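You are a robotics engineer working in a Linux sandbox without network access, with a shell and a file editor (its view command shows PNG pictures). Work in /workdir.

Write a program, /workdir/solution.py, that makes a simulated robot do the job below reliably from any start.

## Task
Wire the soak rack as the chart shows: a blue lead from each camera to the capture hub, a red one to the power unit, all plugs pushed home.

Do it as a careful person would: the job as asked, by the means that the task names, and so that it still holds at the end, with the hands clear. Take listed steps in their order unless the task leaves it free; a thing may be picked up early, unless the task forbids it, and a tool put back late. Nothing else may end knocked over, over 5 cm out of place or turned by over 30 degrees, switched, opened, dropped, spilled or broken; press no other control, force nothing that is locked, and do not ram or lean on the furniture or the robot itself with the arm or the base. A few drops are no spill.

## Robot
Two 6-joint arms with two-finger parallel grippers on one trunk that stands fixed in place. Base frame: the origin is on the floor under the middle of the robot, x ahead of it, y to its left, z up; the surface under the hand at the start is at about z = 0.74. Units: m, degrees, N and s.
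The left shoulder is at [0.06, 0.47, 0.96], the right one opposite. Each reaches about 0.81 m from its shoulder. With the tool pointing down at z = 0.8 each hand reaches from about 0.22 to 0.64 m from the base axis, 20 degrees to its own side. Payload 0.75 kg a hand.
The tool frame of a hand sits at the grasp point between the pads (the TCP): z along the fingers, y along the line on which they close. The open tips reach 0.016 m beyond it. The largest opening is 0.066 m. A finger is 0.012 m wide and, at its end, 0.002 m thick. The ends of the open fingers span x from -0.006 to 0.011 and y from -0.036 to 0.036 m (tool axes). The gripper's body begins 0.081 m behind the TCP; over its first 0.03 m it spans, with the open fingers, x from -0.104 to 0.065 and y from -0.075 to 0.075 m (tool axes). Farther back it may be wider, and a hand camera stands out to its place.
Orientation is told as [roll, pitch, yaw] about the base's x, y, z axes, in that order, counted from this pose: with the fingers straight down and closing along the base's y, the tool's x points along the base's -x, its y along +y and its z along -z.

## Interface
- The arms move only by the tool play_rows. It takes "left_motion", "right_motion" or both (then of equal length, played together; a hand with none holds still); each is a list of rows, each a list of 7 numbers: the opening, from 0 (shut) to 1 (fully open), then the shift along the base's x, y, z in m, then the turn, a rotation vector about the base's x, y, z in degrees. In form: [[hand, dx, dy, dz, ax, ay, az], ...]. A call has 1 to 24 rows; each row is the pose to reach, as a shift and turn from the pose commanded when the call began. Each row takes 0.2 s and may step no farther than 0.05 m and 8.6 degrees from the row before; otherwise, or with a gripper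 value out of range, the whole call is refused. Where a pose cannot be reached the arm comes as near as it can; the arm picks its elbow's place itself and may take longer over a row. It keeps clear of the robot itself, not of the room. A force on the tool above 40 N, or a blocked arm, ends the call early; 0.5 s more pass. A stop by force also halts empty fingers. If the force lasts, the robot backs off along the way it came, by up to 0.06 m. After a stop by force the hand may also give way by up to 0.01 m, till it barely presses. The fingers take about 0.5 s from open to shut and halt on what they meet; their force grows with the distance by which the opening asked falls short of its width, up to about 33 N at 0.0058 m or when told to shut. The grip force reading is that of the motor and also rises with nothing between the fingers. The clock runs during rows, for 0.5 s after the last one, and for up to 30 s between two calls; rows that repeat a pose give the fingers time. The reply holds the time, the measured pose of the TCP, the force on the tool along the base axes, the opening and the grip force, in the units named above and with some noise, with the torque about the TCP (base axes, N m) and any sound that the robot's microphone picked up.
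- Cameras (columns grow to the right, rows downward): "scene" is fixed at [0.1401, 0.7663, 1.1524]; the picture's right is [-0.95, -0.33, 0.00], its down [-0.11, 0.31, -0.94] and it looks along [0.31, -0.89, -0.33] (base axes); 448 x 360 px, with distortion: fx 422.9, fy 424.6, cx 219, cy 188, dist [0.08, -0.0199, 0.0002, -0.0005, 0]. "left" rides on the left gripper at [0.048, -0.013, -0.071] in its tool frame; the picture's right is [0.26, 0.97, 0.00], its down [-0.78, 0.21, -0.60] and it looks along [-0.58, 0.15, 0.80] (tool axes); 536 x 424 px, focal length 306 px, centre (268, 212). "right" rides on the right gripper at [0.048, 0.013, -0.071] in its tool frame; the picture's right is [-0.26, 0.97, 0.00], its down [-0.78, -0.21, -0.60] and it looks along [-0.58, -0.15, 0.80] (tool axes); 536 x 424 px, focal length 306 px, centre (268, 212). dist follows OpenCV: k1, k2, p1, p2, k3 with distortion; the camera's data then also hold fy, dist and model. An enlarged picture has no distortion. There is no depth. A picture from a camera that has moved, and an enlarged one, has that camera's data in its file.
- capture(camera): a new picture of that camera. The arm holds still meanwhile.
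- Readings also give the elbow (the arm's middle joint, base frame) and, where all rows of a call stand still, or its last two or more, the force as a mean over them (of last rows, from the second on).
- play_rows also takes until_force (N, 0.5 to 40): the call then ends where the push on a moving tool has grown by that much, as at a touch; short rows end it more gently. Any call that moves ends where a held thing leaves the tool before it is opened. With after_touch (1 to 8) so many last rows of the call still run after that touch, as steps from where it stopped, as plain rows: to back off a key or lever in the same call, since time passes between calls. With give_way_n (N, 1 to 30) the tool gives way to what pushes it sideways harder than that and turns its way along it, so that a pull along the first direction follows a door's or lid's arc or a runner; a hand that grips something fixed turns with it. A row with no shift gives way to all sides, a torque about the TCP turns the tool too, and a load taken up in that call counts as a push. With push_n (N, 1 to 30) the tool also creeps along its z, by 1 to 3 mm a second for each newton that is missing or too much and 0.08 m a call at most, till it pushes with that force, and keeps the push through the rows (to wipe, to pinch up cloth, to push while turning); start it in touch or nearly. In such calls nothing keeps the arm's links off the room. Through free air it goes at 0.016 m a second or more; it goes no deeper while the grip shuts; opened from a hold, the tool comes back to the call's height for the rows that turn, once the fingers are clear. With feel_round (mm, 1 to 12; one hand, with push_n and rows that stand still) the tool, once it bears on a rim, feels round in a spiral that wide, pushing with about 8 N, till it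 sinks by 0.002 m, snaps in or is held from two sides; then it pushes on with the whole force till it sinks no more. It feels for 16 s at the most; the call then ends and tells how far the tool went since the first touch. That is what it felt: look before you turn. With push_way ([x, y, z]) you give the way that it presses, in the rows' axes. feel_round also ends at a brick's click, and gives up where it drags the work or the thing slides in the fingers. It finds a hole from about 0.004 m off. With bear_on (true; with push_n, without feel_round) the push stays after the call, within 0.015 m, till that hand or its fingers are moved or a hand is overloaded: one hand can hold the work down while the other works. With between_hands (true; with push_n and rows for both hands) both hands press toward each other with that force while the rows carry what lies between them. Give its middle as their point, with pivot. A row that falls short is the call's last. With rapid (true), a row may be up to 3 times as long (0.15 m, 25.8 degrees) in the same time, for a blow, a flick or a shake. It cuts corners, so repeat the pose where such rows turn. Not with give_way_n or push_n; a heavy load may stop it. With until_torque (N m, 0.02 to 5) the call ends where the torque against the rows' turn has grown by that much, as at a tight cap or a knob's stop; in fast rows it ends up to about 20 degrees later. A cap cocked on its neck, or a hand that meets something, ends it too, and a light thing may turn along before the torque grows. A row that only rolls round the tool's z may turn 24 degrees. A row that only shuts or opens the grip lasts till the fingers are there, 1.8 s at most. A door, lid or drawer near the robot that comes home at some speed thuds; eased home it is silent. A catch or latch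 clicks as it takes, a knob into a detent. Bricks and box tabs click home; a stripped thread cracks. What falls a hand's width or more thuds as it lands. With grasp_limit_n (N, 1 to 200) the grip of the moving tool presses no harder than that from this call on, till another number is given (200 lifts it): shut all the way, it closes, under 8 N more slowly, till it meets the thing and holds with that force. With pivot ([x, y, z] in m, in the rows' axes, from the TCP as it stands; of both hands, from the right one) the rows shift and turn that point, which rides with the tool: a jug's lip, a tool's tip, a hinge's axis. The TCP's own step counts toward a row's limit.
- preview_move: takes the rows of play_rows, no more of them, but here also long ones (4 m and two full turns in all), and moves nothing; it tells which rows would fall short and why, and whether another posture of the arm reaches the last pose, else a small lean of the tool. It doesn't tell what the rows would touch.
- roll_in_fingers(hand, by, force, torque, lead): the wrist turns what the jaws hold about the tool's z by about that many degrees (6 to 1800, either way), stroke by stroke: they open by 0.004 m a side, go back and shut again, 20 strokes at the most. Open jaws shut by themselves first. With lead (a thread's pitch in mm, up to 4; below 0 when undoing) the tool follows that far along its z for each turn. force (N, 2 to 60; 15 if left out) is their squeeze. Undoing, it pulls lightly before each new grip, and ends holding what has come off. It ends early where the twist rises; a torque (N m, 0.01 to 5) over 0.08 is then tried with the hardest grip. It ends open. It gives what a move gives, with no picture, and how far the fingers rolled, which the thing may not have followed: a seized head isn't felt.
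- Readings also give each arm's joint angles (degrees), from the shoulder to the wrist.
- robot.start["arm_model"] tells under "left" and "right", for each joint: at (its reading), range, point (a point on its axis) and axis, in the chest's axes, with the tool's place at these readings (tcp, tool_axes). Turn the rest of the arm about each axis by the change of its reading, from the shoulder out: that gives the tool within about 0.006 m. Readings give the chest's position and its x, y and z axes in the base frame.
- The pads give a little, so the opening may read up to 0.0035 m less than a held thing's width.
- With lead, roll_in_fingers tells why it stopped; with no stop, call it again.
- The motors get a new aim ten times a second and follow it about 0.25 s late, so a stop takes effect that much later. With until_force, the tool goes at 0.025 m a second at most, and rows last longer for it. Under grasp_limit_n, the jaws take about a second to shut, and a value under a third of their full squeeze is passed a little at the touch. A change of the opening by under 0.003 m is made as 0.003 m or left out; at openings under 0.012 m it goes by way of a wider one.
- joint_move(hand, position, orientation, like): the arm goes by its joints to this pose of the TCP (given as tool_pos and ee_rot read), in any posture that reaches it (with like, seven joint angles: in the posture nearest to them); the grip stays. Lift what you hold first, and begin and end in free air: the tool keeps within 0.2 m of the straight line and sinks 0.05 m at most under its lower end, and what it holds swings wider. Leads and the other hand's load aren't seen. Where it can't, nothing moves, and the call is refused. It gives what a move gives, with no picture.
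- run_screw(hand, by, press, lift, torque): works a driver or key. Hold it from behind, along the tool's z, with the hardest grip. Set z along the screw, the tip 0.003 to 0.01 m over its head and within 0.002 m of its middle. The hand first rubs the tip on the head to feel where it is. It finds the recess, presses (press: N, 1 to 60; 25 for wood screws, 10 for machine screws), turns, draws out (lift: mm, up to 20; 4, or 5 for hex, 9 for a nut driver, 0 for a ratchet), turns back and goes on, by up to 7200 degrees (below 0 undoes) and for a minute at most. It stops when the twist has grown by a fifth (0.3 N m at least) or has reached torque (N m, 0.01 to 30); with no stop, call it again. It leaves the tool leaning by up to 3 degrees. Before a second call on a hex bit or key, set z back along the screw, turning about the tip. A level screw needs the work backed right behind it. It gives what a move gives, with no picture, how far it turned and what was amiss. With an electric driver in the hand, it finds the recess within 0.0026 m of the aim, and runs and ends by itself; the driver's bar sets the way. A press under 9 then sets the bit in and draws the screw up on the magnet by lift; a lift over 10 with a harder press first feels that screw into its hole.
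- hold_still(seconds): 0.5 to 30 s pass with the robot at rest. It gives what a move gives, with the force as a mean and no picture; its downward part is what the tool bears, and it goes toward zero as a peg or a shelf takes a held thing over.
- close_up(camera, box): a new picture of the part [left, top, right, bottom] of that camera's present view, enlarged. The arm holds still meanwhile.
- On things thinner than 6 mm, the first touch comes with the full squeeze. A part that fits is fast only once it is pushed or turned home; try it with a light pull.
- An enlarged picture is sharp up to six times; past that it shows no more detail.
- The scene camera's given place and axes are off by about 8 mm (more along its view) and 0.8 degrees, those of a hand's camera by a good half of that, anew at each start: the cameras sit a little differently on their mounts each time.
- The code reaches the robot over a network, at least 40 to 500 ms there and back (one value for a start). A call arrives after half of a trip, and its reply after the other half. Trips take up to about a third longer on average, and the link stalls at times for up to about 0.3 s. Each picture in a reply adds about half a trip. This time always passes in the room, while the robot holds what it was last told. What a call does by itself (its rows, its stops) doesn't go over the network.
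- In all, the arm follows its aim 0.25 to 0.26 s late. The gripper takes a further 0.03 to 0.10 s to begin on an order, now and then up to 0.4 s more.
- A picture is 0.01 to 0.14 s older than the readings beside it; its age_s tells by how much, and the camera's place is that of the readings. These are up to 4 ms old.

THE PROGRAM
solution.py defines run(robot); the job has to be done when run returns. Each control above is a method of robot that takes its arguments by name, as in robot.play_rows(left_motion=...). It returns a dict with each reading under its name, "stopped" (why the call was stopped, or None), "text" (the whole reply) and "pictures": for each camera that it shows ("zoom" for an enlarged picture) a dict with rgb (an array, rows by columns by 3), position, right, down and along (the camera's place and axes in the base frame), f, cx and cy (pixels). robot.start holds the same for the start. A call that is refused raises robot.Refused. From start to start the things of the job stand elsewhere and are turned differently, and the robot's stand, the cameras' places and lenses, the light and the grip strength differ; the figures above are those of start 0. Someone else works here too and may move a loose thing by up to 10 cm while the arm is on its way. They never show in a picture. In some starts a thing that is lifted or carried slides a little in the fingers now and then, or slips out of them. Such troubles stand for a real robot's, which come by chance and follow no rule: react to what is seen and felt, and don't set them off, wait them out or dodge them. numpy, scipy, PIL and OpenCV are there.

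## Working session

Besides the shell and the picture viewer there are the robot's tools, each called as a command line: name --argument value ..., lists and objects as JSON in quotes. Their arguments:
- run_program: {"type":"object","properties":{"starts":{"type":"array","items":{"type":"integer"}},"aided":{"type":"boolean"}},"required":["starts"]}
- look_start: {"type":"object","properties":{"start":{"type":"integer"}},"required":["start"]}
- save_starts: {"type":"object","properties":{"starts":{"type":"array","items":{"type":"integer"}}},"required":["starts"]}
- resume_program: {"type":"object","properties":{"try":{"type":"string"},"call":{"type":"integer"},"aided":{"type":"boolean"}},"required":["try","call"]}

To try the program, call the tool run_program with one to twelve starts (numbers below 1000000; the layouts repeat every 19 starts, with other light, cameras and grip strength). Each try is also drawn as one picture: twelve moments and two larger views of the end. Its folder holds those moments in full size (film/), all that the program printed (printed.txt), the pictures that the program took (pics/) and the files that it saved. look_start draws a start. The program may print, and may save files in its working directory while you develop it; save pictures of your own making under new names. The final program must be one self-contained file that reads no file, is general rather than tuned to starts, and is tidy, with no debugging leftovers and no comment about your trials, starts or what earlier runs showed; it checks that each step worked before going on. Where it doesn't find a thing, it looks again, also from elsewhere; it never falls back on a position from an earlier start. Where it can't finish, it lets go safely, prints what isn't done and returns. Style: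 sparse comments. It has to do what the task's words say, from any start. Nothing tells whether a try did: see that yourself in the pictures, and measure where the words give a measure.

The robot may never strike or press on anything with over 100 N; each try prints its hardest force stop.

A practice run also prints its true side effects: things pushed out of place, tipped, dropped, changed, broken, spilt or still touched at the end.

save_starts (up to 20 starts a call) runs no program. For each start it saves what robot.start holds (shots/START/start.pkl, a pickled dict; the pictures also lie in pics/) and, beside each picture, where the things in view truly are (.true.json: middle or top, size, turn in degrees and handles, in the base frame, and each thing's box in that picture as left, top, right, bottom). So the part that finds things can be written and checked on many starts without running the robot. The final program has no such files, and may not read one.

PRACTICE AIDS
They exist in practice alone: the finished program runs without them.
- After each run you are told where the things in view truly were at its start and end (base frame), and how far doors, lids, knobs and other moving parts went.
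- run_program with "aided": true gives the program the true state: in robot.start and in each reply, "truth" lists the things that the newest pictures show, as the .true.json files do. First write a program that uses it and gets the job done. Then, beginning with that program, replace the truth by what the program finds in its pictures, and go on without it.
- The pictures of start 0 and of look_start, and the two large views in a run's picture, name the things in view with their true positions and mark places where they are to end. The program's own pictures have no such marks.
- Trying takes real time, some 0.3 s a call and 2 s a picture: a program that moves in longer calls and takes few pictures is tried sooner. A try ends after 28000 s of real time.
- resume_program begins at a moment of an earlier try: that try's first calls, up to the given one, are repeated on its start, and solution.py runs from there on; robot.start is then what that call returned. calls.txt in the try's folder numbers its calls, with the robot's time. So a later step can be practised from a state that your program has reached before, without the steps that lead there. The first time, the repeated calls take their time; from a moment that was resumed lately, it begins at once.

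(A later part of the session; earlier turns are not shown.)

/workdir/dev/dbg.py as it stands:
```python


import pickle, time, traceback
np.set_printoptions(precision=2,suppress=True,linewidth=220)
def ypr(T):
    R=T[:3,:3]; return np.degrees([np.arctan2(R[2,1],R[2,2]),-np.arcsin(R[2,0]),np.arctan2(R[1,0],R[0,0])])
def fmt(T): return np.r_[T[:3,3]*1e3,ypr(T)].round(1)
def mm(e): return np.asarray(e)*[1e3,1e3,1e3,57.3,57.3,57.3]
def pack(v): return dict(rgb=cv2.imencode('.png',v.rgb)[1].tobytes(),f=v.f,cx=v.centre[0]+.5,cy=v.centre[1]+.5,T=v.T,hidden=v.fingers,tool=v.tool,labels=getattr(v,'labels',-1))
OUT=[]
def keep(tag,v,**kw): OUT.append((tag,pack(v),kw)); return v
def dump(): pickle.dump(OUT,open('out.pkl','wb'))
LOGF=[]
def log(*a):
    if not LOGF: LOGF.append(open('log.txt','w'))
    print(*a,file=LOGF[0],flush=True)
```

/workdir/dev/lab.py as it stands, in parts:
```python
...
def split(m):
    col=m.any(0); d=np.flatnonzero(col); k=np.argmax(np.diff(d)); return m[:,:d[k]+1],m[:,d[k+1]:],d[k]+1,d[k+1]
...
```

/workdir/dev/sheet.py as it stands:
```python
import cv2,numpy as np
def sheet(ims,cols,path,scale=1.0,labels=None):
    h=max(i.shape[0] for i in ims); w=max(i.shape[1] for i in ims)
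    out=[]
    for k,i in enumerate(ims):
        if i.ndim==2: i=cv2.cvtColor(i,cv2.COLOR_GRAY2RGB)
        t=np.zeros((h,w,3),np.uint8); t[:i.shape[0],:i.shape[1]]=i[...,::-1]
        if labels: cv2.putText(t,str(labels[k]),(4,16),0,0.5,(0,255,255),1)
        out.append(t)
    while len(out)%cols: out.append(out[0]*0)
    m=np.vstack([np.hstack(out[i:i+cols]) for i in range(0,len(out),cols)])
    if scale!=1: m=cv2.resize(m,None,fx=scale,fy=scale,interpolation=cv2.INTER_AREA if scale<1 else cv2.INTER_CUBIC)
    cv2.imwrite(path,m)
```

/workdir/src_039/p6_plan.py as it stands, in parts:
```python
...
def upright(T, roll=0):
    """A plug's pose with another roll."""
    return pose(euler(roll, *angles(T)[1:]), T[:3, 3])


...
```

View /workdir/v/a.png

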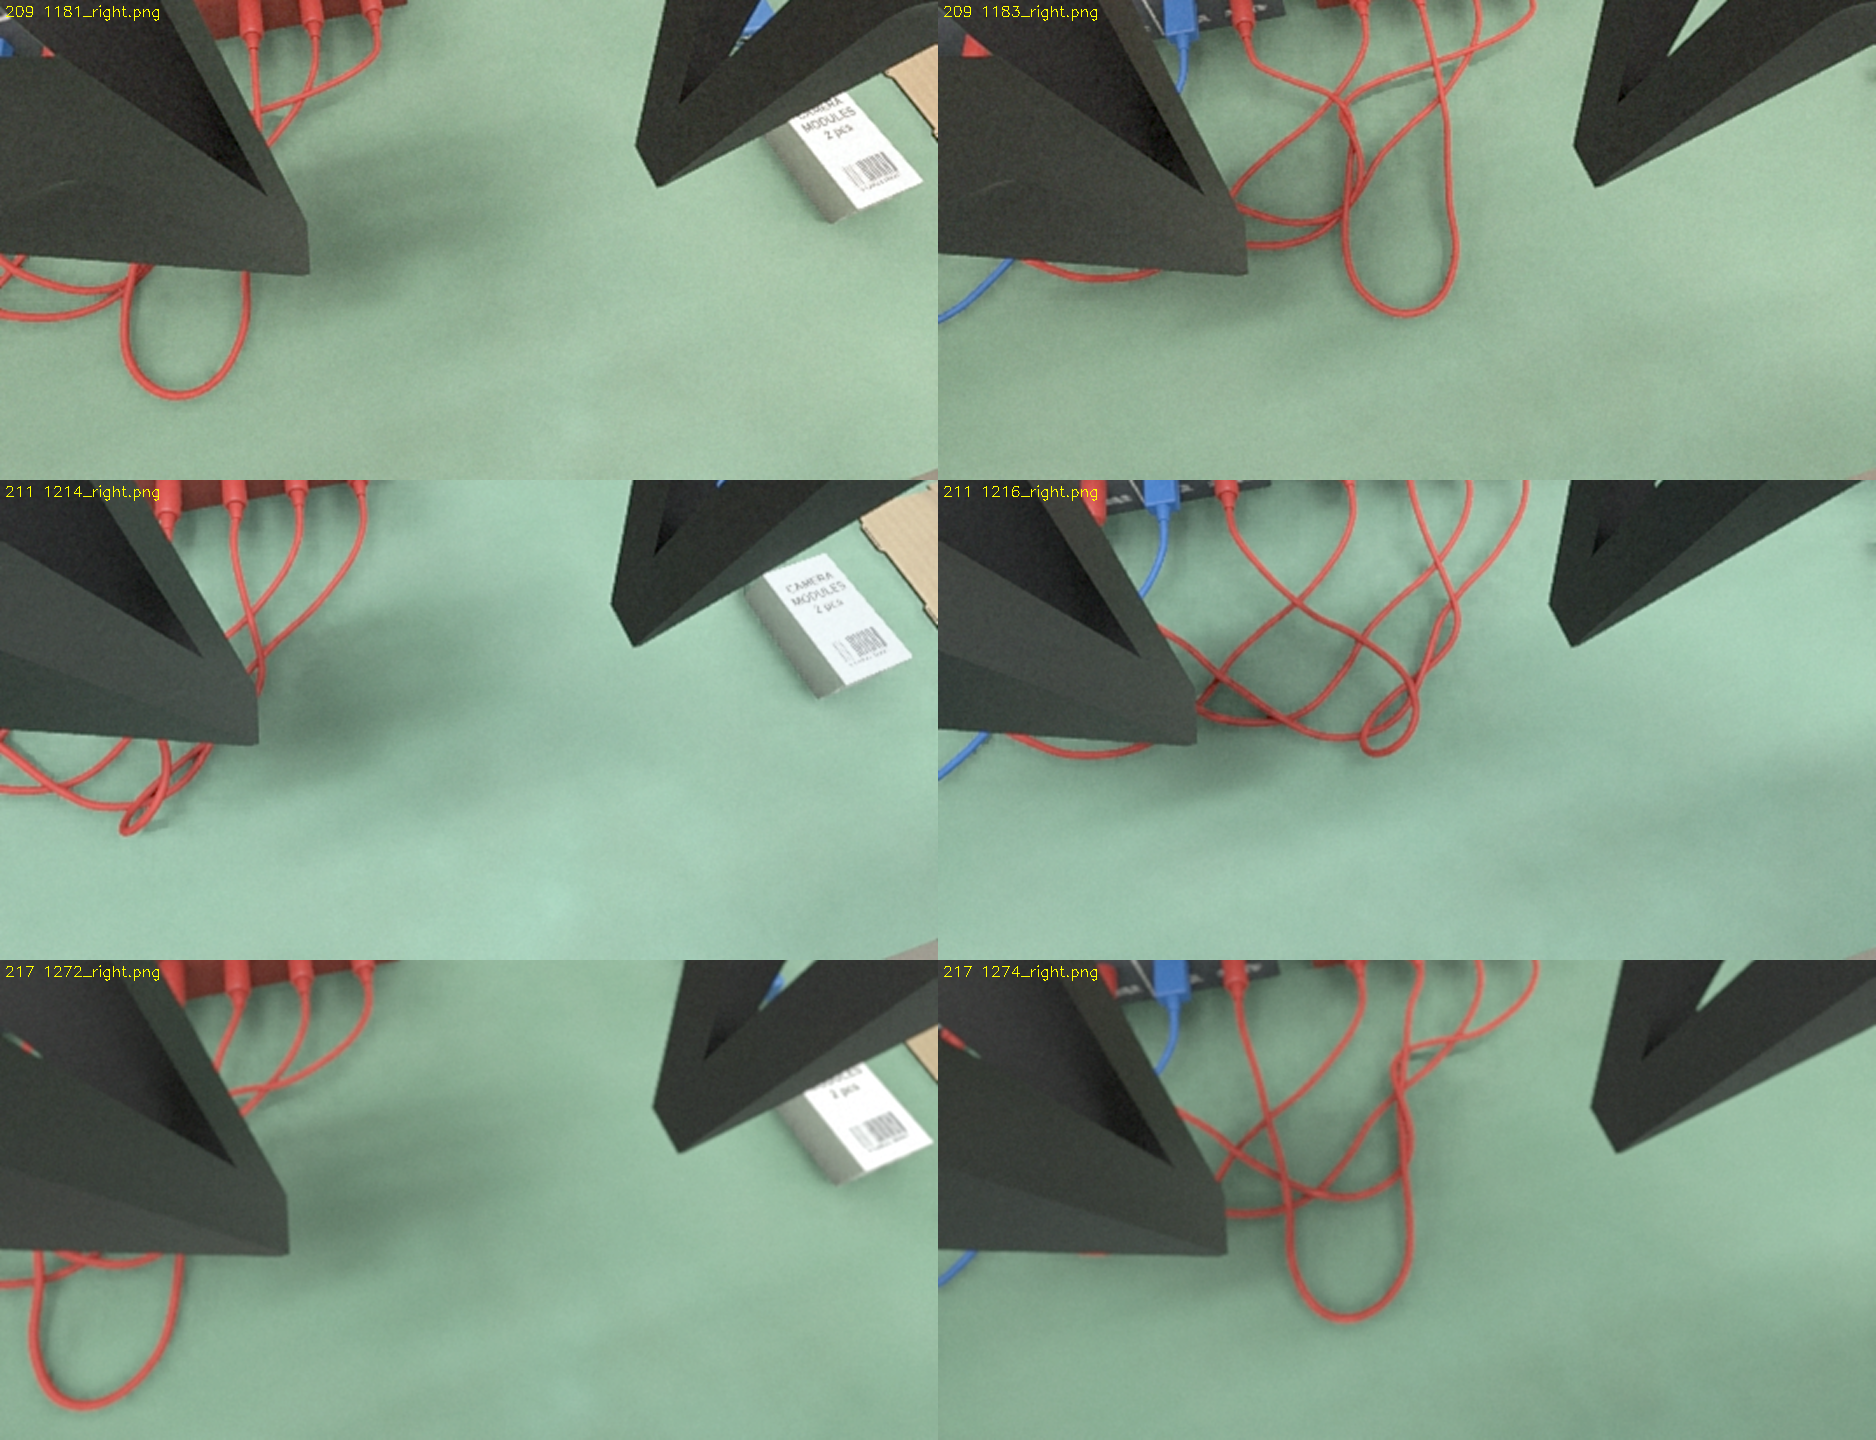

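run_program --starts '[221,222,223,224,225,226,227,230,232,236,238,239]'

```text
start 221: the program ran to its end; ended at 1670 s after 1087 calls; force stops 1, the hardest at 40 N; side effects: none; picture: runs/041_start221/film.png
truly, at the start (base frame, m): data lead middle [0.324, 0.334, 0.743]; data plug middle [0.432, 0.375, 0.745], turned -82.0 degrees; data plug middle [0.44, 0.328, 0.745], turned -82.0 degrees; data lead middle [0.296, 0.289, 0.743]; data plug middle [0.407, 0.245, 0.745], turned -116.0 degrees; data plug middle [0.375, 0.21, 0.745], turned -125.0 degrees; data lead middle [0.339, 0.186, 0.742]; data plug middle [0.447, 0.144, 0.745], turned -123.0 degrees; data plug middle [0.421, 0.104, 0.745], turned -123.0 degrees; data lead middle [0.339, 0.047, 0.742]; data plug middle [0.455, 0.057, 0.745], turned -97.0 degrees; data plug middle [0.449, 0.009, 0.745], turned -97.0 degrees; power lead middle [0.355, -0.024, 0.742]; power plug middle [0.472, -0.031, 0.746], turned -105.0 degrees; power plug middle [0.459, -0.077, 0.746], turned -105.0 degrees; power lead middle [0.319, -0.21, 0.742]
truly, at the end (base frame, m): data lead middle [0.418, 0.174, 0.762]; data plug middle [0.519, 0.213, 0.772], turned -90.0 degrees; data plug middle [0.519, 0.112, 0.772], turned -90.0 degrees; data lead middle [0.44, 0.152, 0.76]; data plug middle [0.519, 0.281, 0.772], turned -90.0 degrees; data plug middle [0.519, 0.042, 0.772], turned -90.0 degrees; data lead middle [0.435, 0.111, 0.755]; data plug middle [0.519, 0.247, 0.772], turned -90.0 degrees; data plug middle [0.519, -0.028, 0.772], turned -90.0 degrees; data lead middle [0.435, 0.04, 0.753]; data plug middle [0.519, 0.179, 0.772], turned -90.0 degrees; data plug middle [0.519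, -0.098, 0.772], turned -90.0 degrees; power lead middle [0.434, -0.06, 0.754]; power plug middle [0.519, 0.078, 0.772], turned -89.0 degrees; power plug middle [0.519, -0.199, 0.772], turned -90.0 degrees; power lead middle [0.433, -0.129, 0.756]
All the plugs are home.

start 222: the program ran to its end; ended at 2720 s after 1496 calls; force stops 0; side effects: none; picture: runs/041_start222/film.png
truly, at the start (base frame, m): data lead middle [0.336, 0.365, 0.742]; data plug middle [0.449, 0.388, 0.745], turned -87.0 degrees; data plug middle [0.451, 0.34, 0.745], turned -93.0 degrees; data lead middle [0.363, 0.289, 0.742]; data plug middle [0.474, 0.26, 0.745], turned -115.0 degrees; data plug middle [0.456, 0.216, 0.745], turned -117.0 degrees; data lead middle [0.273, 0.048, 0.742]; data plug middle [0.382, 0.089, 0.745], turned -82.0 degrees; data plug middle [0.389, 0.041, 0.745], turned -82.0 degrees; data lead middle [0.349, 0.026, 0.743]; data plug middle [0.461, 0.044, 0.745], turned -92.0 degrees; data plug middle [0.46, -0.004, 0.745], turned -92.0 degrees; power lead middle [0.364, -0.051, 0.742]; power plug middle [0.48, -0.042, 0.746], turned -98.0 degrees; power plug middle [0.474, -0.09, 0.746], turned -98.0 degrees; power lead middle [0.355, -0.125, 0.742]
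truly, at the end (base frame, m): data lead middle [0.407, 0.161, 0.757]; data plug middle [0.519, 0.213, 0.772], turned -90.0 degrees; data plug middle [0.519, 0.112, 0.772], turned -90.0 degrees; data lead middle [0.424, 0.162, 0.756]; data plug middle [0.519, 0.281, 0.772], turned -90.0 degrees; data plug middle [0.519, 0.042, 0.772], turned -90.0 degrees; data lead middle [0.452, 0.106, 0.758]; data plug middle [0.519, 0.247, 0.772], turned -88.0 degrees; data plug middle [0.519, -0.028, 0.772], turned -90.0 degrees; data lead middle [0.435, 0.044, 0.755]; data plug middle [0.519, 0.179, 0.772], turned -90.0 degrees; power lead middle [0.434, -0.063, 0.754]; power plug middle [0.519, 0.078, 0.772], turned -89.0 degrees; power lead middle [0.457, -0.13, 0.763]; power plug middle [0.519, 0.008, 0.772], turned 90.0 degrees; power plug middle [0.519, -0.267, 0.772], turned 90.0 degrees
Trouble with the blue plug for camera C: the fingers closed to 0 mm
Trouble with the blue plug for camera C: the left arm fell short
Trouble with the blue plug for camera C: the left arm fell short
Trouble with the blue plug for camera C: the fingers closed to 0 mm
While letting go: the left arm fell short
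While letting go: the left arm fell short
While letting go: the left arm fell short
Trouble with the blue plug for camera C: it was not found
Trouble with the blue plug for camera C: the left arm fell short
While letting go: the left arm fell short
Trouble with the blue plug for camera C: the left arm fell short
While letting go: the left arm fell short
While letting go: the left arm fell short
While letting go: the left arm fell short
All the plugs are home.

start 223: the program ran to its end; ended at 1854 s after 1132 calls; force stops 0; side effects: none; picture: runs/041_start223/film.png
truly, at the start (base frame, m): data lead middle [0.379, 0.209, 0.742]; data plug middle [0.492, 0.236, 0.745], turned -88.0 degrees; data plug middle [0.493, 0.188, 0.745], turned -88.0 degrees; data lead middle [0.31, 0.084, 0.742]; data plug middle [0.388, 0.167, 0.745], turned -67.0 degrees; data plug middle [0.42, 0.128, 0.745], turned -59.0 degrees; data lead middle [0.309, 0.056, 0.745]; data plug middle [0.427, 0.07, 0.745], turned -96.0 degrees; data plug middle [0.417, 0.022, 0.745], turned -93.0 degrees; data lead middle [0.335, -0.049, 0.742]; data plug middle [0.446, -0.014, 0.745], turned -84.0 degrees; data plug middle [0.45, -0.062, 0.745], turned -84.0 degrees; power lead middle [0.373, -0.123, 0.742]; power plug middle [0.488, -0.136, 0.746], turned -108.0 degrees; power plug middle [0.473, -0.182, 0.746], turned -108.0 degrees; power lead middle [0.263, -0.199, 0.742]
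truly, at the end (base frame, m): data lead middle [0.408, 0.059, 0.756]; data plug middle [0.519, 0.113, 0.772], turned -90.0 degrees; data plug middle [0.519, 0.012, 0.772], turned -90.0 degrees; data lead middle [0.425, 0.064, 0.756]; data plug middle [0.519, 0.181, 0.772], turned -90.0 degrees; data plug middle [0.519, -0.058, 0.772], turned -90.0 degrees; data lead middle [0.434, 0.008, 0.755]; data plug middle [0.519, 0.147, 0.772], turned -90.0 degrees; data plug middle [0.519, -0.128, 0.772], turned -90.0 degrees; data lead middle [0.435, -0.059, 0.754]; data plug middle [0.519, 0.079, 0.772], turned -90.0 degrees; power lead middle [0.444, -0.163, 0.757]; power plug middle [0.519, -0.022, 0.772], turned -90.0 degrees; power lead middle [0.433, -0.228, 0.755]; power plug middle [0.519, -0.092, 0.772], turned -90.0 degrees; power plug middle [0.519, -0.367, 0.771], turned -90.0 degrees
All the plugs are home.

start 224: the program ran to its end; ended at 1810 s after 1066 calls; force stops 1, the hardest at 40 N; side effects: none; picture: runs/041_start224/film.png
truly, at the start (base frame, m): data lead middle [0.316, 0.289, 0.742]; data plug middle [0.421, 0.34, 0.745], turned -74.0 degrees; data plug middle [0.431, 0.294, 0.745], turned -83.0 degrees; data lead middle [0.3, 0.239, 0.743]; data plug middle [0.416, 0.241, 0.745], turned -99.0 degrees; data plug middle [0.408, 0.193, 0.745], turned -98.0 degrees; data lead middle [0.349, 0.153, 0.742]; data plug middle [0.466, 0.152, 0.745], turned -102.0 degrees; data plug middle [0.455, 0.105, 0.745], turned -102.0 degrees; data lead middle [0.335, 0.008, 0.742]; data plug middle [0.439, 0.061, 0.745], turned -75.0 degrees; data plug middle [0.451, 0.014, 0.745], turned -75.0 degrees; power lead middle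 [0.32, -0.101, 0.742]; power plug middle [0.413, -0.034, 0.746], turned -66.0 degrees; power plug middle [0.435, -0.076, 0.746], turned -66.0 degrees; power lead middle [0.315, -0.15, 0.744]
truly, at the end (base frame, m): data lead middle [0.408, 0.159, 0.756]; data plug middle [0.519, 0.213, 0.772], turned -90.0 degrees; data plug middle [0.519, 0.112, 0.772], turned -90.0 degrees; data lead middle [0.424, 0.162, 0.756]; data plug middle [0.519, 0.281, 0.772], turned -90.0 degrees; data plug middle [0.519, 0.042, 0.772], turned -90.0 degrees; data lead middle [0.434, 0.111, 0.756]; data plug middle [0.519, 0.247, 0.772], turned -90.0 degrees; data plug middle [0.519, -0.028, 0.772], turned -90.0 degrees; data lead middle [0.435, 0.04, 0.753]; data plug middle [0.519, 0.179, 0.772], turned -90.0 degrees; data plug middle [0.519, -0.098, 0.772], turned -90.0 degrees; power lead middle [0.435, -0.064, 0.755]; power plug middle [0.519, 0.078, 0.772], turned -90.0 degrees; power plug middle [0.519, -0.199, 0.772], turned -90.0 degrees; power lead middle [0.433, -0.129, 0.757]
All the plugs are home.

start 225: the program ran to its end; ended at 1826 s after 1020 calls; force stops 1, the hardest at 40 N; side effects: none; picture: runs/041_start225/film.png
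truly, at the start (base frame, m): data lead middle [0.366, 0.392, 0.742]; data plug middle [0.482, 0.39, 0.745], turned -103.0 degrees; data plug middle [0.472, 0.343, 0.745], turned -103.0 degrees; data lead middle [0.309, 0.214, 0.742]; data plug middle [0.412, 0.268, 0.745], turned -74.0 degrees; data plug middle [0.425, 0.221, 0.745], turned -74.0 degrees; data lead middle [0.341, 0.143, 0.742]; data plug middle [0.451, 0.181, 0.745], turned -83.0 degrees; data plug middle [0.457, 0.133, 0.745], turned -83.0 degrees; data lead middle [0.309, 0.027, 0.742]; data plug middle [0.422, 0.057, 0.745], turned -87.0 degrees; data plug middle [0.424, 0.009, 0.745], turned -87.0 degrees; power lead middle [0.359, -0.067, 0.742]; power plug middle [0.471, -0.035, 0.746], turned -86.0 degrees; power plug middle [0.475, -0.083, 0.746], turned -86.0 degrees; power lead middle [0.289, -0.162, 0.742]
truly, at the end (base frame, m): data lead middle [0.408, 0.16, 0.756]; data plug middle [0.519, 0.213, 0.772], turned -90.0 degrees; data plug middle [0.519, 0.112, 0.772], turned -90.0 degrees; data lead middle [0.424, 0.162, 0.756]; data plug middle [0.519, 0.281, 0.772], turned -90.0 degrees; data plug middle [0.519, 0.042, 0.772], turned -90.0 degrees; data lead middle [0.435, 0.111, 0.756]; data plug middle [0.519, 0.247, 0.772], turned -90.0 degrees; data plug middle [0.519, -0.028, 0.772], turned -90.0 degrees; data lead middle [0.436, 0.042, 0.754]; data plug middle [0.519, 0.179, 0.772], turned -90.0 degrees; data plug middle [0.519, -0.098, 0.772], turned -90.0 degrees; power lead middle [0.435, -0.059, 0.753]; power plug middle [0.519, 0.078, 0.772], turned -90.0 degrees; power plug middle [0.519, -0.199, 0.772], turned -89.0 degrees; power lead middle [0.433, -0.129, 0.755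]
All the plugs are home.

start 226: the program ran to its end; ended at 1955 s after 1185 calls; force stops 0; side effects: none; picture: runs/041_start226/film.png
truly, at the start (base frame, m): data lead middle [0.362, 0.377, 0.742]; data plug middle [0.477, 0.357, 0.745], turned -112.0 degrees; data plug middle [0.459, 0.313, 0.745], turned -112.0 degrees; data lead middle [0.273, 0.139, 0.742]; data plug middle [0.38, 0.184, 0.745], turned -79.0 degrees; data plug middle [0.389, 0.137, 0.745], turned -79.0 degrees; data lead middle [0.368, 0.164, 0.743]; data plug middle [0.483, 0.179, 0.745], turned -98.0 degrees; data plug middle [0.476, 0.132, 0.745], turned -98.0 degrees; data lead middle [0.31, 0.041, 0.742]; data plug middle [0.425, 0.064, 0.745], turned -91.0 degrees; data plug middle [0.424, 0.016, 0.745], turned -91.0 degrees; power lead middle [0.333, -0.024, 0.742]; power plug middle [0.45, -0.026, 0.746], turned -103.0 degrees; power plug middle [0.439, -0.073, 0.746], turned -103.0 degrees; power lead middle [0.333, -0.13, 0.742]
truly, at the end (base frame, m): data lead middle [0.408, 0.161, 0.758]; data plug middle [0.519, 0.213, 0.772], turned -90.0 degrees; data plug middle [0.519, 0.112, 0.772], turned -90.0 degrees; data lead middle [0.437, 0.112, 0.756]; data plug middle [0.519, 0.247, 0.772], turned -90.0 degrees; data plug middle [0.519, -0.028, 0.772], turned -90.0 degrees; data lead middle [0.467, 0.154, 0.765]; data plug middle [0.519, 0.042, 0.772], turned 90.0 degrees; data plug middle [0.519, 0.281, 0.772], turned 90.0 degrees; data lead middle [0.437, 0.039, 0.752]; data plug middle [0.519, 0.179, 0.772], turned -90.0 degrees; data plug middle [0.519, -0.098, 0.772], turned -90.0 degrees; power lead middle [0.435, -0.061, 0.753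]; power plug middle [0.519, 0.078, 0.772], turned -89.0 degrees; power plug middle [0.519, -0.199, 0.772], turned -90.0 degrees; power lead middle [0.434, -0.129, 0.756]
All the plugs are home.

start 227: the program ran to its end; ended at 1743 s after 1083 calls; force stops 1, the hardest at 40 N; side effects: none; picture: runs/041_start227/film.png
truly, at the start (base frame, m): data lead middle [0.303, 0.303, 0.742]; data plug middle [0.417, 0.281, 0.745], turned -113.0 degrees; data plug middle [0.398, 0.237, 0.745], turned -113.0 degrees; data lead middle [0.275, 0.188, 0.742]; data plug middle [0.391, 0.183, 0.745], turned -104.0 degrees; data plug middle [0.379, 0.137, 0.745], turned -104.0 degrees; data lead middle [0.367, 0.11, 0.742]; data plug middle [0.482, 0.138, 0.745], turned -117.0 degrees; data plug middle [0.46, 0.095, 0.745], turned -117.0 degrees; data lead middle [0.365, 0.029, 0.742]; data plug middle [0.482, 0.053, 0.745], turned -86.0 degrees; data plug middle [0.476, 0.006, 0.745], turned -89.0 degrees; power lead middle [0.36, -0.047, 0.742]; power plug middle [0.477, -0.057, 0.746], turned -105.0 degrees; power plug middle [0.461, -0.102, 0.746], turned -110.0 degrees; power lead middle [0.325, -0.213, 0.742]
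truly, at the end (base frame, m): data lead middle [0.408, 0.109, 0.756]; data plug middle [0.519, 0.163, 0.772], turned -90.0 degrees; data plug middle [0.519, 0.062, 0.772], turned -90.0 degrees; data lead middle [0.426, 0.115, 0.757]; data plug middle [0.519, 0.231, 0.772], turned -90.0 degrees; data plug middle [0.519, -0.008, 0.772], turned -90.0 degrees; data lead middle [0.444, 0.048, 0.755]; data plug middle [0.519, 0.197, 0.772], turned -90.0 degrees; data plug middle [0.519, -0.078, 0.772], turned -90.0 degrees; data lead middle [0.435, -0.01, 0.754]; data plug middle [0.519, 0.129, 0.772], turned -90.0 degrees; data plug middle [0.519, -0.148, 0.772], turned -90.0 degrees; power lead middle [0.434, -0.11, 0.755]; power plug middle [0.519, 0.028, 0.772], turned -90.0 degrees; power plug middle [0.519, -0.249, 0.772], turned -90.0 degrees; power lead middle [0.434, -0.178, 0.755]
Trouble with the red plug for power unit port 4: it sits badly in the fingers
All the plugs are home.

start 230: the program ran to its end; ended at 1766 s after 1077 calls; force stops 0; side effects: none; picture: runs/041_start230/film.png
truly, at the start (base frame, m): data lead middle [0.354, 0.384, 0.742]; data plug middle [0.456, 0.44, 0.745], turned -73.0 degrees; data plug middle [0.47, 0.394, 0.745], turned -73.0 degrees; data lead middle [0.277, 0.203, 0.742]; data plug middle [0.389, 0.235, 0.745], turned -85.0 degrees; data plug middle [0.392, 0.19, 0.746], turned -87.0 degrees; data lead middle [0.364, 0.226, 0.743]; data plug middle [0.474, 0.252, 0.745], turned -83.0 degrees; data plug middle [0.48, 0.204, 0.745], turned -83.0 degrees; data lead middle [0.351, 0.159, 0.743]; data plug middle [0.467, 0.154, 0.745], turned -105.0 degrees; data plug middle [0.455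, 0.107, 0.745], turned -105.0 degrees; power lead middle [0.349, 0.067, 0.742]; power plug middle [0.465, 0.056, 0.746], turned -108.0 degrees; power plug middle [0.451, 0.01, 0.746], turned -108.0 degrees; power lead middle [0.363, -0.023, 0.742]
truly, at the end (base frame, m): data lead middle [0.408, 0.259, 0.756]; data plug middle [0.519, 0.313, 0.772], turned -90.0 degrees; data plug middle [0.519, 0.212, 0.772], turned -90.0 degrees; data lead middle [0.439, 0.213, 0.758]; data plug middle [0.519, 0.347, 0.772], turned -90.0 degrees; data plug middle [0.519, 0.072, 0.773], turned -90.0 degrees; data lead middle [0.424, 0.264, 0.756]; data plug middle [0.519, 0.381, 0.772], turned -90.0 degrees; data plug middle [0.519, 0.142, 0.772], turned -90.0 degrees; data lead middle [0.435, 0.142, 0.756]; data plug middle [0.519, 0.279, 0.772], turned -90.0 degrees; data plug middle [0.519, 0.002, 0.772], turned -91.0 degrees; power lead middle [0.435, 0.039, 0.753]; power plug middle [0.519, 0.178, 0.772], turned -90.0 degrees; power plug middle [0.519, -0.099, 0.772], turned -90.0 degrees; power lead middle [0.434, -0.032, 0.754]
Trouble with the blue plug for camera C: it could not be made out in the fingers
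All the plugs are home.

start 232: the program ran to its end; ended at 2397 s after 1516 calls; force stops 1, the hardest at 40 N; side effects: none; picture: runs/041_start232/film.png
truly, at the start (base frame, m): data lead middle [0.365, 0.395, 0.744]; data plug middle [0.477, 0.441, 0.745], turned -81.0 degrees; data plug middle [0.477, 0.392, 0.745], turned -77.0 degrees; data lead middle [0.354, 0.372, 0.743]; data plug middle [0.467, 0.347, 0.745], turned -112.0 degrees; data plug middle [0.448, 0.304, 0.745], turned -114.0 degrees; data lead middle [0.308, 0.222, 0.743]; data plug middle [0.424, 0.242, 0.745], turned -91.0 degrees; data plug middle [0.42, 0.196, 0.745], turned -93.0 degrees; data lead middle [0.329, 0.162, 0.743]; data plug middle [0.444, 0.152, 0.745], turned -105.0 degrees; power lead middle [0.371, 0.03, 0.742]; power plug middle [0.482, 0.065, 0.746], turned -85.0 degrees; power plug middle [0.487, 0.017, 0.746], turned -85.0 degrees; power lead middle [0.302, -0.019, 0.745]; power plug middle [0.403, -0.018, 0.747], turned 107.0 degrees
truly, at the end (base frame, m): data lead middle [0.463, 0.236, 0.755]; data plug middle [0.519, 0.313, 0.772], turned -90.0 degrees; data plug middle [0.519, 0.212, 0.772], turned -90.0 degrees; data lead middle [0.425, 0.264, 0.758]; data plug middle [0.519, 0.381, 0.772], turned -90.0 degrees; data plug middle [0.519, 0.142, 0.772], turned -90.0 degrees; data lead middle [0.419, 0.275, 0.751]; data plug middle [0.519, 0.347, 0.772], turned -90.0 degrees; data plug middle [0.497, 0.304, 0.75], turned -30.0 degrees; data lead middle [0.436, 0.137, 0.753]; data plug middle [0.519, 0.279, 0.772], turned -90.0 degrees; data plug middle [0.519, 0.002, 0.772], turned -90.0 degrees; power lead middle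 [0.434, 0.042, 0.755]; power plug middle [0.519, 0.178, 0.772], turned -90.0 degrees; power plug middle [0.519, -0.099, 0.772], turned -91.0 degrees; power lead middle [0.442, -0.033, 0.761]
Trouble with the blue plug for camera C: the fingers closed to 0 mm
Trouble with the blue plug for camera C: the fingers closed to 0 mm
Trouble with the blue plug for camera C: it lies out of reach
Trouble with the blue plug for camera C: it lies out of reach
Trouble with the blue plug for camera C: it lies out of reach
Trouble with the blue plug for camera C: it lies out of reach
Trouble with the blue plug for camera C: it lies out of reach
Trouble with the blue plug for camera C: it lies out of reach
Trouble with the blue plug for camera C: it lies out of reach
Trouble with the blue plug for camera C: it lies out of reach
Trouble with the blue plug for camera C: it lies out of reach
Trouble with the blue plug for camera C: it lies out of reach
Trouble with the blue plug for camera C: it lies out of reach
Trouble with the blue plug for camera C: it lies out of reach
Trouble with the blue plug for camera C: it lies out of reach
Trouble with the blue plug for camera C: it lies out of reach
Trouble with the blue plug for camera C: it lies out of reach
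Trouble with the blue plug for camera C: it lies out of reach
Not done: blue plug for camera C

start 236: the program ran to its end; ended at 1759 s after 1119 calls; force stops 0; side effects: none; picture: runs/041_start236/film.png
truly, at the start (base frame, m): data lead middle [0.338, 0.394, 0.742]; data plug middle [0.453, 0.372, 0.745], turned -113.0 degrees; data plug middle [0.434, 0.328, 0.745], turned -113.0 degrees; data lead middle [0.36, 0.221, 0.742]; data plug middle [0.469, 0.261, 0.745], turned -82.0 degrees; data plug middle [0.476, 0.213, 0.745], turned -82.0 degrees; data lead middle [0.355, 0.148, 0.742]; data plug middle [0.47, 0.167, 0.745], turned -93.0 degrees; data plug middle [0.468, 0.119, 0.745], turned -93.0 degrees; data lead middle [0.321, 0.075, 0.742]; data plug middle [0.437, 0.08, 0.745], turned -99.0 degrees; data plug middle [0.429, 0.033, 0.745], turned -99.0 degrees; power lead middle [0.353, -0.101, 0.742]; power plug middle [0.451, -0.038, 0.746], turned -73.0 degrees; power plug middle [0.468, -0.082, 0.746], turned -70.0 degrees; power lead middle [0.342, -0.121, 0.745]
truly, at the end (base frame, m): data lead middle [0.408, 0.159, 0.756]; data plug middle [0.519, 0.213, 0.772], turned -90.0 degrees; data plug middle [0.519, 0.112, 0.772], turned -90.0 degrees; data lead middle [0.424, 0.163, 0.756]; data plug middle [0.519, 0.281, 0.772], turned -90.0 degrees; data plug middle [0.519, 0.042, 0.772], turned -90.0 degrees; data lead middle [0.436, 0.113, 0.756]; data plug middle [0.519, 0.247, 0.772], turned -90.0 degrees; data plug middle [0.519, -0.028, 0.772], turned -90.0 degrees; data lead middle [0.435, 0.041, 0.754]; data plug middle [0.519, 0.179, 0.772], turned -90.0 degrees; data plug middle [0.519, -0.098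, 0.772], turned -90.0 degrees; power lead middle [0.435, -0.06, 0.753]; power plug middle [0.519, 0.078, 0.772], turned -90.0 degrees; power plug middle [0.519, -0.199, 0.772], turned -90.0 degrees; power lead middle [0.433, -0.13, 0.755]
All the plugs are home.

start 238: the program ran to its end; ended at 1709 s after 1144 calls; force stops 1, the hardest at 40 N; side effects: none; picture: runs/041_start238/film.png
truly, at the start (base frame, m): data lead middle [0.301, 0.379, 0.742]; data plug middle [0.416, 0.399, 0.745], turned -92.0 degrees; data plug middle [0.414, 0.351, 0.745], turned -92.0 degrees; data lead middle [0.273, 0.205, 0.742]; data plug middle [0.363, 0.279, 0.745], turned -63.0 degrees; data plug middle [0.385, 0.236, 0.745], turned -63.0 degrees; data lead middle [0.37, 0.202, 0.745]; data plug middle [0.485, 0.199, 0.745], turned -105.0 degrees; data plug middle [0.473, 0.152, 0.745], turned -105.0 degrees; data lead middle [0.371, 0.079, 0.742]; data plug middle [0.479, 0.097, 0.745], turned -81.0 degrees; data plug middle [0.487, 0.05, 0.745], turned -81.0 degrees; power lead middle [0.309, 0.034, 0.742]; power plug middle [0.42, 0.044, 0.746], turned -96.0 degrees; power plug middle [0.423, -0.002, 0.746], turned -99.0 degrees; power lead middle [0.325, -0.026, 0.744]
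truly, at the end (base frame, m): data lead middle [0.408, 0.21, 0.756]; data plug middle [0.519, 0.263, 0.772], turned -90.0 degrees; data plug middle [0.519, 0.162, 0.772], turned -90.0 degrees; data lead middle [0.424, 0.212, 0.756]; data plug middle [0.519, 0.331, 0.772], turned -90.0 degrees; data plug middle [0.519, 0.092, 0.772], turned -90.0 degrees; data lead middle [0.432, 0.16, 0.757]; data plug middle [0.519, 0.297, 0.772], turned -90.0 degrees; data plug middle [0.519, 0.022, 0.772], turned -90.0 degrees; data lead middle [0.435, 0.097, 0.754]; data plug middle [0.519, 0.229, 0.772], turned -90.0 degrees; data plug middle [0.519, -0.048, 0.772], turned -90.0 degrees; power lead middle [0.434, -0.009, 0.753]; power plug middle [0.519, 0.128, 0.772], turned -90.0 degrees; power plug middle [0.519, -0.149, 0.772], turned -91.0 degrees; power lead middle [0.434, -0.083, 0.756]
Trouble with the blue plug for camera A: it sits badly in the fingers
All the plugs are home.

start 239: the program ran to its end; ended at 1868 s after 1254 calls; force stops 1, the hardest at 40 N; side effects: none; picture: runs/041_start239/film.png
truly, at the start (base frame, m): data lead middle [0.39, 0.381, 0.742]; data plug middle [0.506, 0.371, 0.745], turned -107.0 degrees; data plug middle [0.492, 0.325, 0.745], turned -107.0 degrees; data lead middle [0.288, 0.169, 0.743]; data plug middle [0.385, 0.237, 0.745], turned -68.0 degrees; data plug middle [0.4, 0.191, 0.745], turned -70.0 degrees; data lead middle [0.33, 0.117, 0.743]; data plug middle [0.442, 0.147, 0.745], turned -87.0 degrees; data plug middle [0.445, 0.099, 0.745], turned -88.0 degrees; data lead middle [0.37, 0.042, 0.743]; data plug middle [0.486, 0.061, 0.745], turned -94.0 degrees; data plug middle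 [0.481, 0.013, 0.745], turned -95.0 degrees; power lead middle [0.369, -0.014, 0.743]; power plug middle [0.482, -0.028, 0.746], turned -102.0 degrees; power plug middle [0.472, -0.073, 0.746], turned -109.0 degrees; power lead middle [0.361, -0.178, 0.742]
truly, at the end (base frame, m): data lead middle [0.408, 0.16, 0.755]; data plug middle [0.519, 0.213, 0.772], turned -90.0 degrees; data plug middle [0.519, 0.112, 0.772], turned -90.0 degrees; data lead middle [0.424, 0.163, 0.757]; data plug middle [0.519, 0.281, 0.772], turned -90.0 degrees; data plug middle [0.519, 0.043, 0.773], turned -91.0 degrees; data lead middle [0.434, 0.114, 0.754]; data plug middle [0.519, 0.247, 0.771], turned -90.0 degrees; data plug middle [0.519, -0.028, 0.772], turned -90.0 degrees; data lead middle [0.435, 0.041, 0.753]; data plug middle [0.519, 0.179, 0.772], turned -90.0 degrees; data plug middle [0.519, -0.098, 0.772], turned -90.0 degrees; power lead middle [0.461, -0.062, 0.76]; power plug middle [0.519, 0.078, 0.772], turned 90.0 degrees; power plug middle [0.519, -0.199, 0.772], turned -90.0 degrees; power lead middle [0.434, -0.129, 0.755]
All the plugs are home.
```

View /workdir/runs/039_start212/film.png

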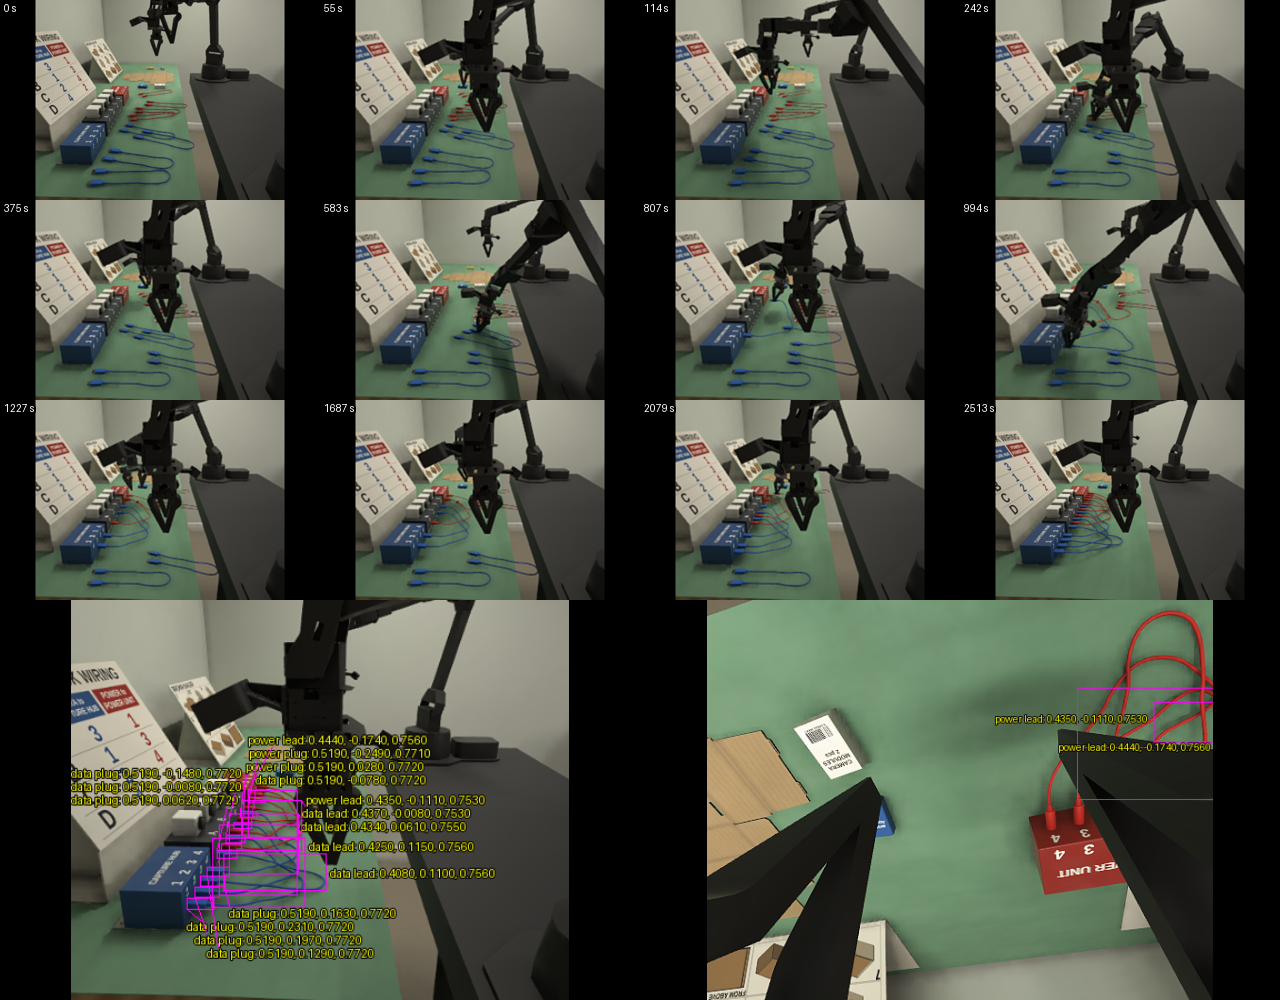

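View /workdir/runs/041_start232/film.png

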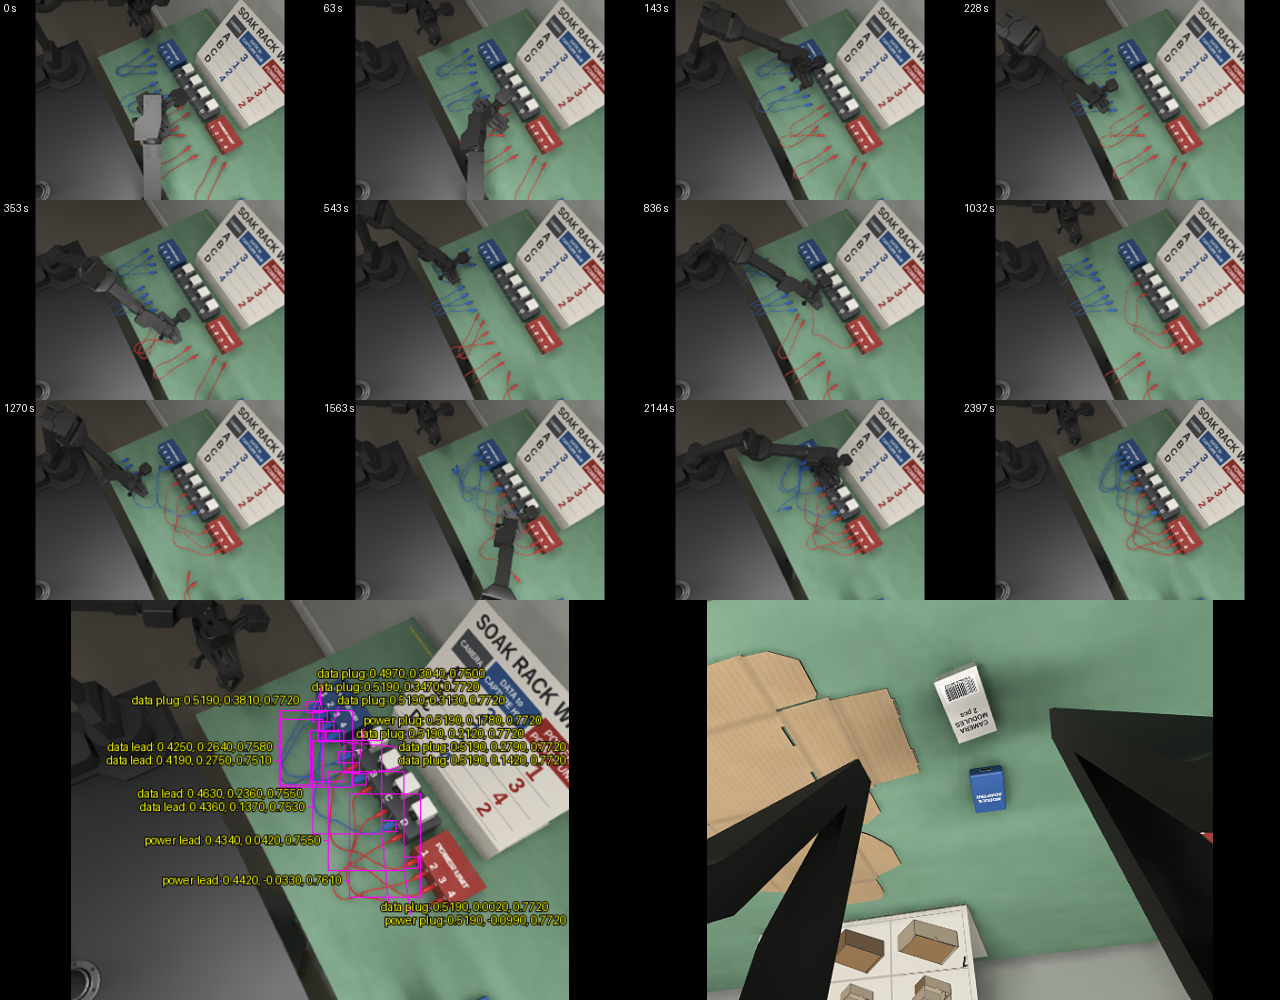

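```bash
cd /workdir; cat > dev/raw.py <<'E'
"""raw.py cols RUN kinds from to [step]: the program's own pictures, turned upright."""
from lib import *
import os
cols,run,kinds,a,b=int(sys.argv[1]),sys.argv[2],sys.argv[3].split(','),int(sys.argv[4]),int(sys.argv[5])
step=int(sys.argv[6]) if len(sys.argv)>6 else 1
F=sorted((int(os.path.basename(f).split('_')[0]),f) for k in kinds for f in glob.glob(f'/workdir/runs/{run}/pics/*_{k}.png'))
F=[(n,f) for n,f in F if a<=n<=b][::step]
s=1900/cols/536
sheet([cv2.resize((255*(cv2.imread(f)[::-1,::-1,::-1]/255.)**.75).astype(np.uint8),(int(536*s),int(424*s)),interpolation=cv2.INTER_AREA) for n,f in F],cols,'/workdir/v/a.png',1,[os.path.basename(f)[:-4] for n,f in F])
print(len(F))
E
ls runs/041_start232/pics | grep png | sort -n | tail -150 | tr '\n' ' ' | sed 's/.png//g'
```

```text
1261_left 1263_left 1265_left 1267_left 1269_left 1272_right 1274_right 1276_right 1278_right 1280_right 1282_right 1285_left 1286_zoom 1289_left 1292_left 1293_zoom 1310_left 1311_zoom 1313_left 1314_zoom 1325_left 1326_zoom 1341_left 1342_zoom 1344_left 1345_zoom 1347_left 1348_zoom 1350_left 1351_zoom 1353_left 1354_zoom 1356_left 1357_zoom 1360_left 1361_zoom 1363_left 1364_zoom 1366_left 1367_zoom 1369_left 1370_zoom 1373_right 1374_zoom 1376_right 1377_zoom 1379_right 1380_zoom 1382_right 1383_zoom 1385_right 1386_zoom 1389_left 1390_zoom 1392_left 1393_zoom 1407_left 1408_zoom 1410_left 1411_zoom 1414_left 1415_zoom 1418_left 1419_zoom 1422_left 1423_zoom 1426_left 1427_zoom 1430_left 1431_zoom 1434_left 1435_zoom 1437_left 1438_zoom 1451_left 1452_zoom 1467_left 1468_zoom 1470_left 1471_zoom 1473_left 1474_zoom 1476_left 1477_zoom 1479_left 1480_zoom 1482_left 1483_zoom 1485_left 1486_zoom 1488_left 1489_zoom 1491_left 1492_zoom 1494_left 1495_zoom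 1497_left 1498_zoom 1501_right 1502_zoom 1504_right 1505_zoom 1507_right 1508_zoom 1510_right 1511_zoom 1513_right 1514_zoom 1517_left 1518_zoom 1521_left 1522_zoom 1525_left 1526_zoom 1529_left 1530_zoom 1533_left 1534_zoom 1537_left 1538_zoom 1541_left 1542_zoom 1544_left 1545_zoom 1547_left 1548_zoom 1550_left 1551_zoom 1553_left 1554_zoom 1556_left 1557_zoom 1559_left 1560_zoom 1562_left 1563_zoom 1565_left 1566_zoom 1568_left 1569_zoom 1573_right 1574_zoom 1576_right 1577_zoom 1579_right 1580_zoom 1582_right 1583_zoom 1585_right 1586_zoom 
```

```bash
cd /workdir/dev; ls ../runs/041_start232/pics | grep png | sort -n | awk -F_ '$1>=830 && $1<1262' | tr '\n' ' ' | sed 's/.png//g'; python3 raw.py 7 041_start232 left 860 1160
```

```text
841_left 842_zoom 857_left 858_zoom 860_left 861_zoom 863_left 865_left 867_left 869_left 871_left 873_left 876_right 878_right 881_right 883_right 885_right 887_right 890_left 891_zoom 893_left 895_left 896_zoom 907_left 908_zoom 910_left 913_left 914_zoom 927_left 928_zoom 931_left 932_zoom 935_left 936_zoom 939_left 940_zoom 943_left 944_zoom 946_left 947_zoom 959_left 960_zoom 974_left 975_zoom 977_left 978_zoom 981_left 982_zoom 996_left 997_zoom 1012_left 1013_zoom 1016_right 1017_zoom 1019_right 1020_zoom 1035_right 1036_zoom 1039_right 1040_zoom 1054_right 1055_zoom 1057_right 1058_zoom 1060_right 1062_right 1064_right 1066_right 1068_right 1070_right 1073_left 1075_left 1077_left 1079_left 1081_left 1083_left 1086_right 1087_zoom 1091_right 1092_zoom 1106_right 1107_zoom 1122_right 1123_zoom 1126_left 1127_zoom 1129_left 1132_left 1133_zoom 1150_left 1151_zoom 1153_left 1156_left 1157_zoom 1172_left 1173_zoom 1175_left 1177_left 1178_zoom 1195_left 1196_zoom 1198_left 1200_left 1201_zoom 1215_left 1216_zoom 1218_left 1220_left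 1221_zoom 1238_left 1239_zoom 1241_left 1243_left 1244_zoom 1256_left 1257_zoom 1259_left 1261_left 37
```

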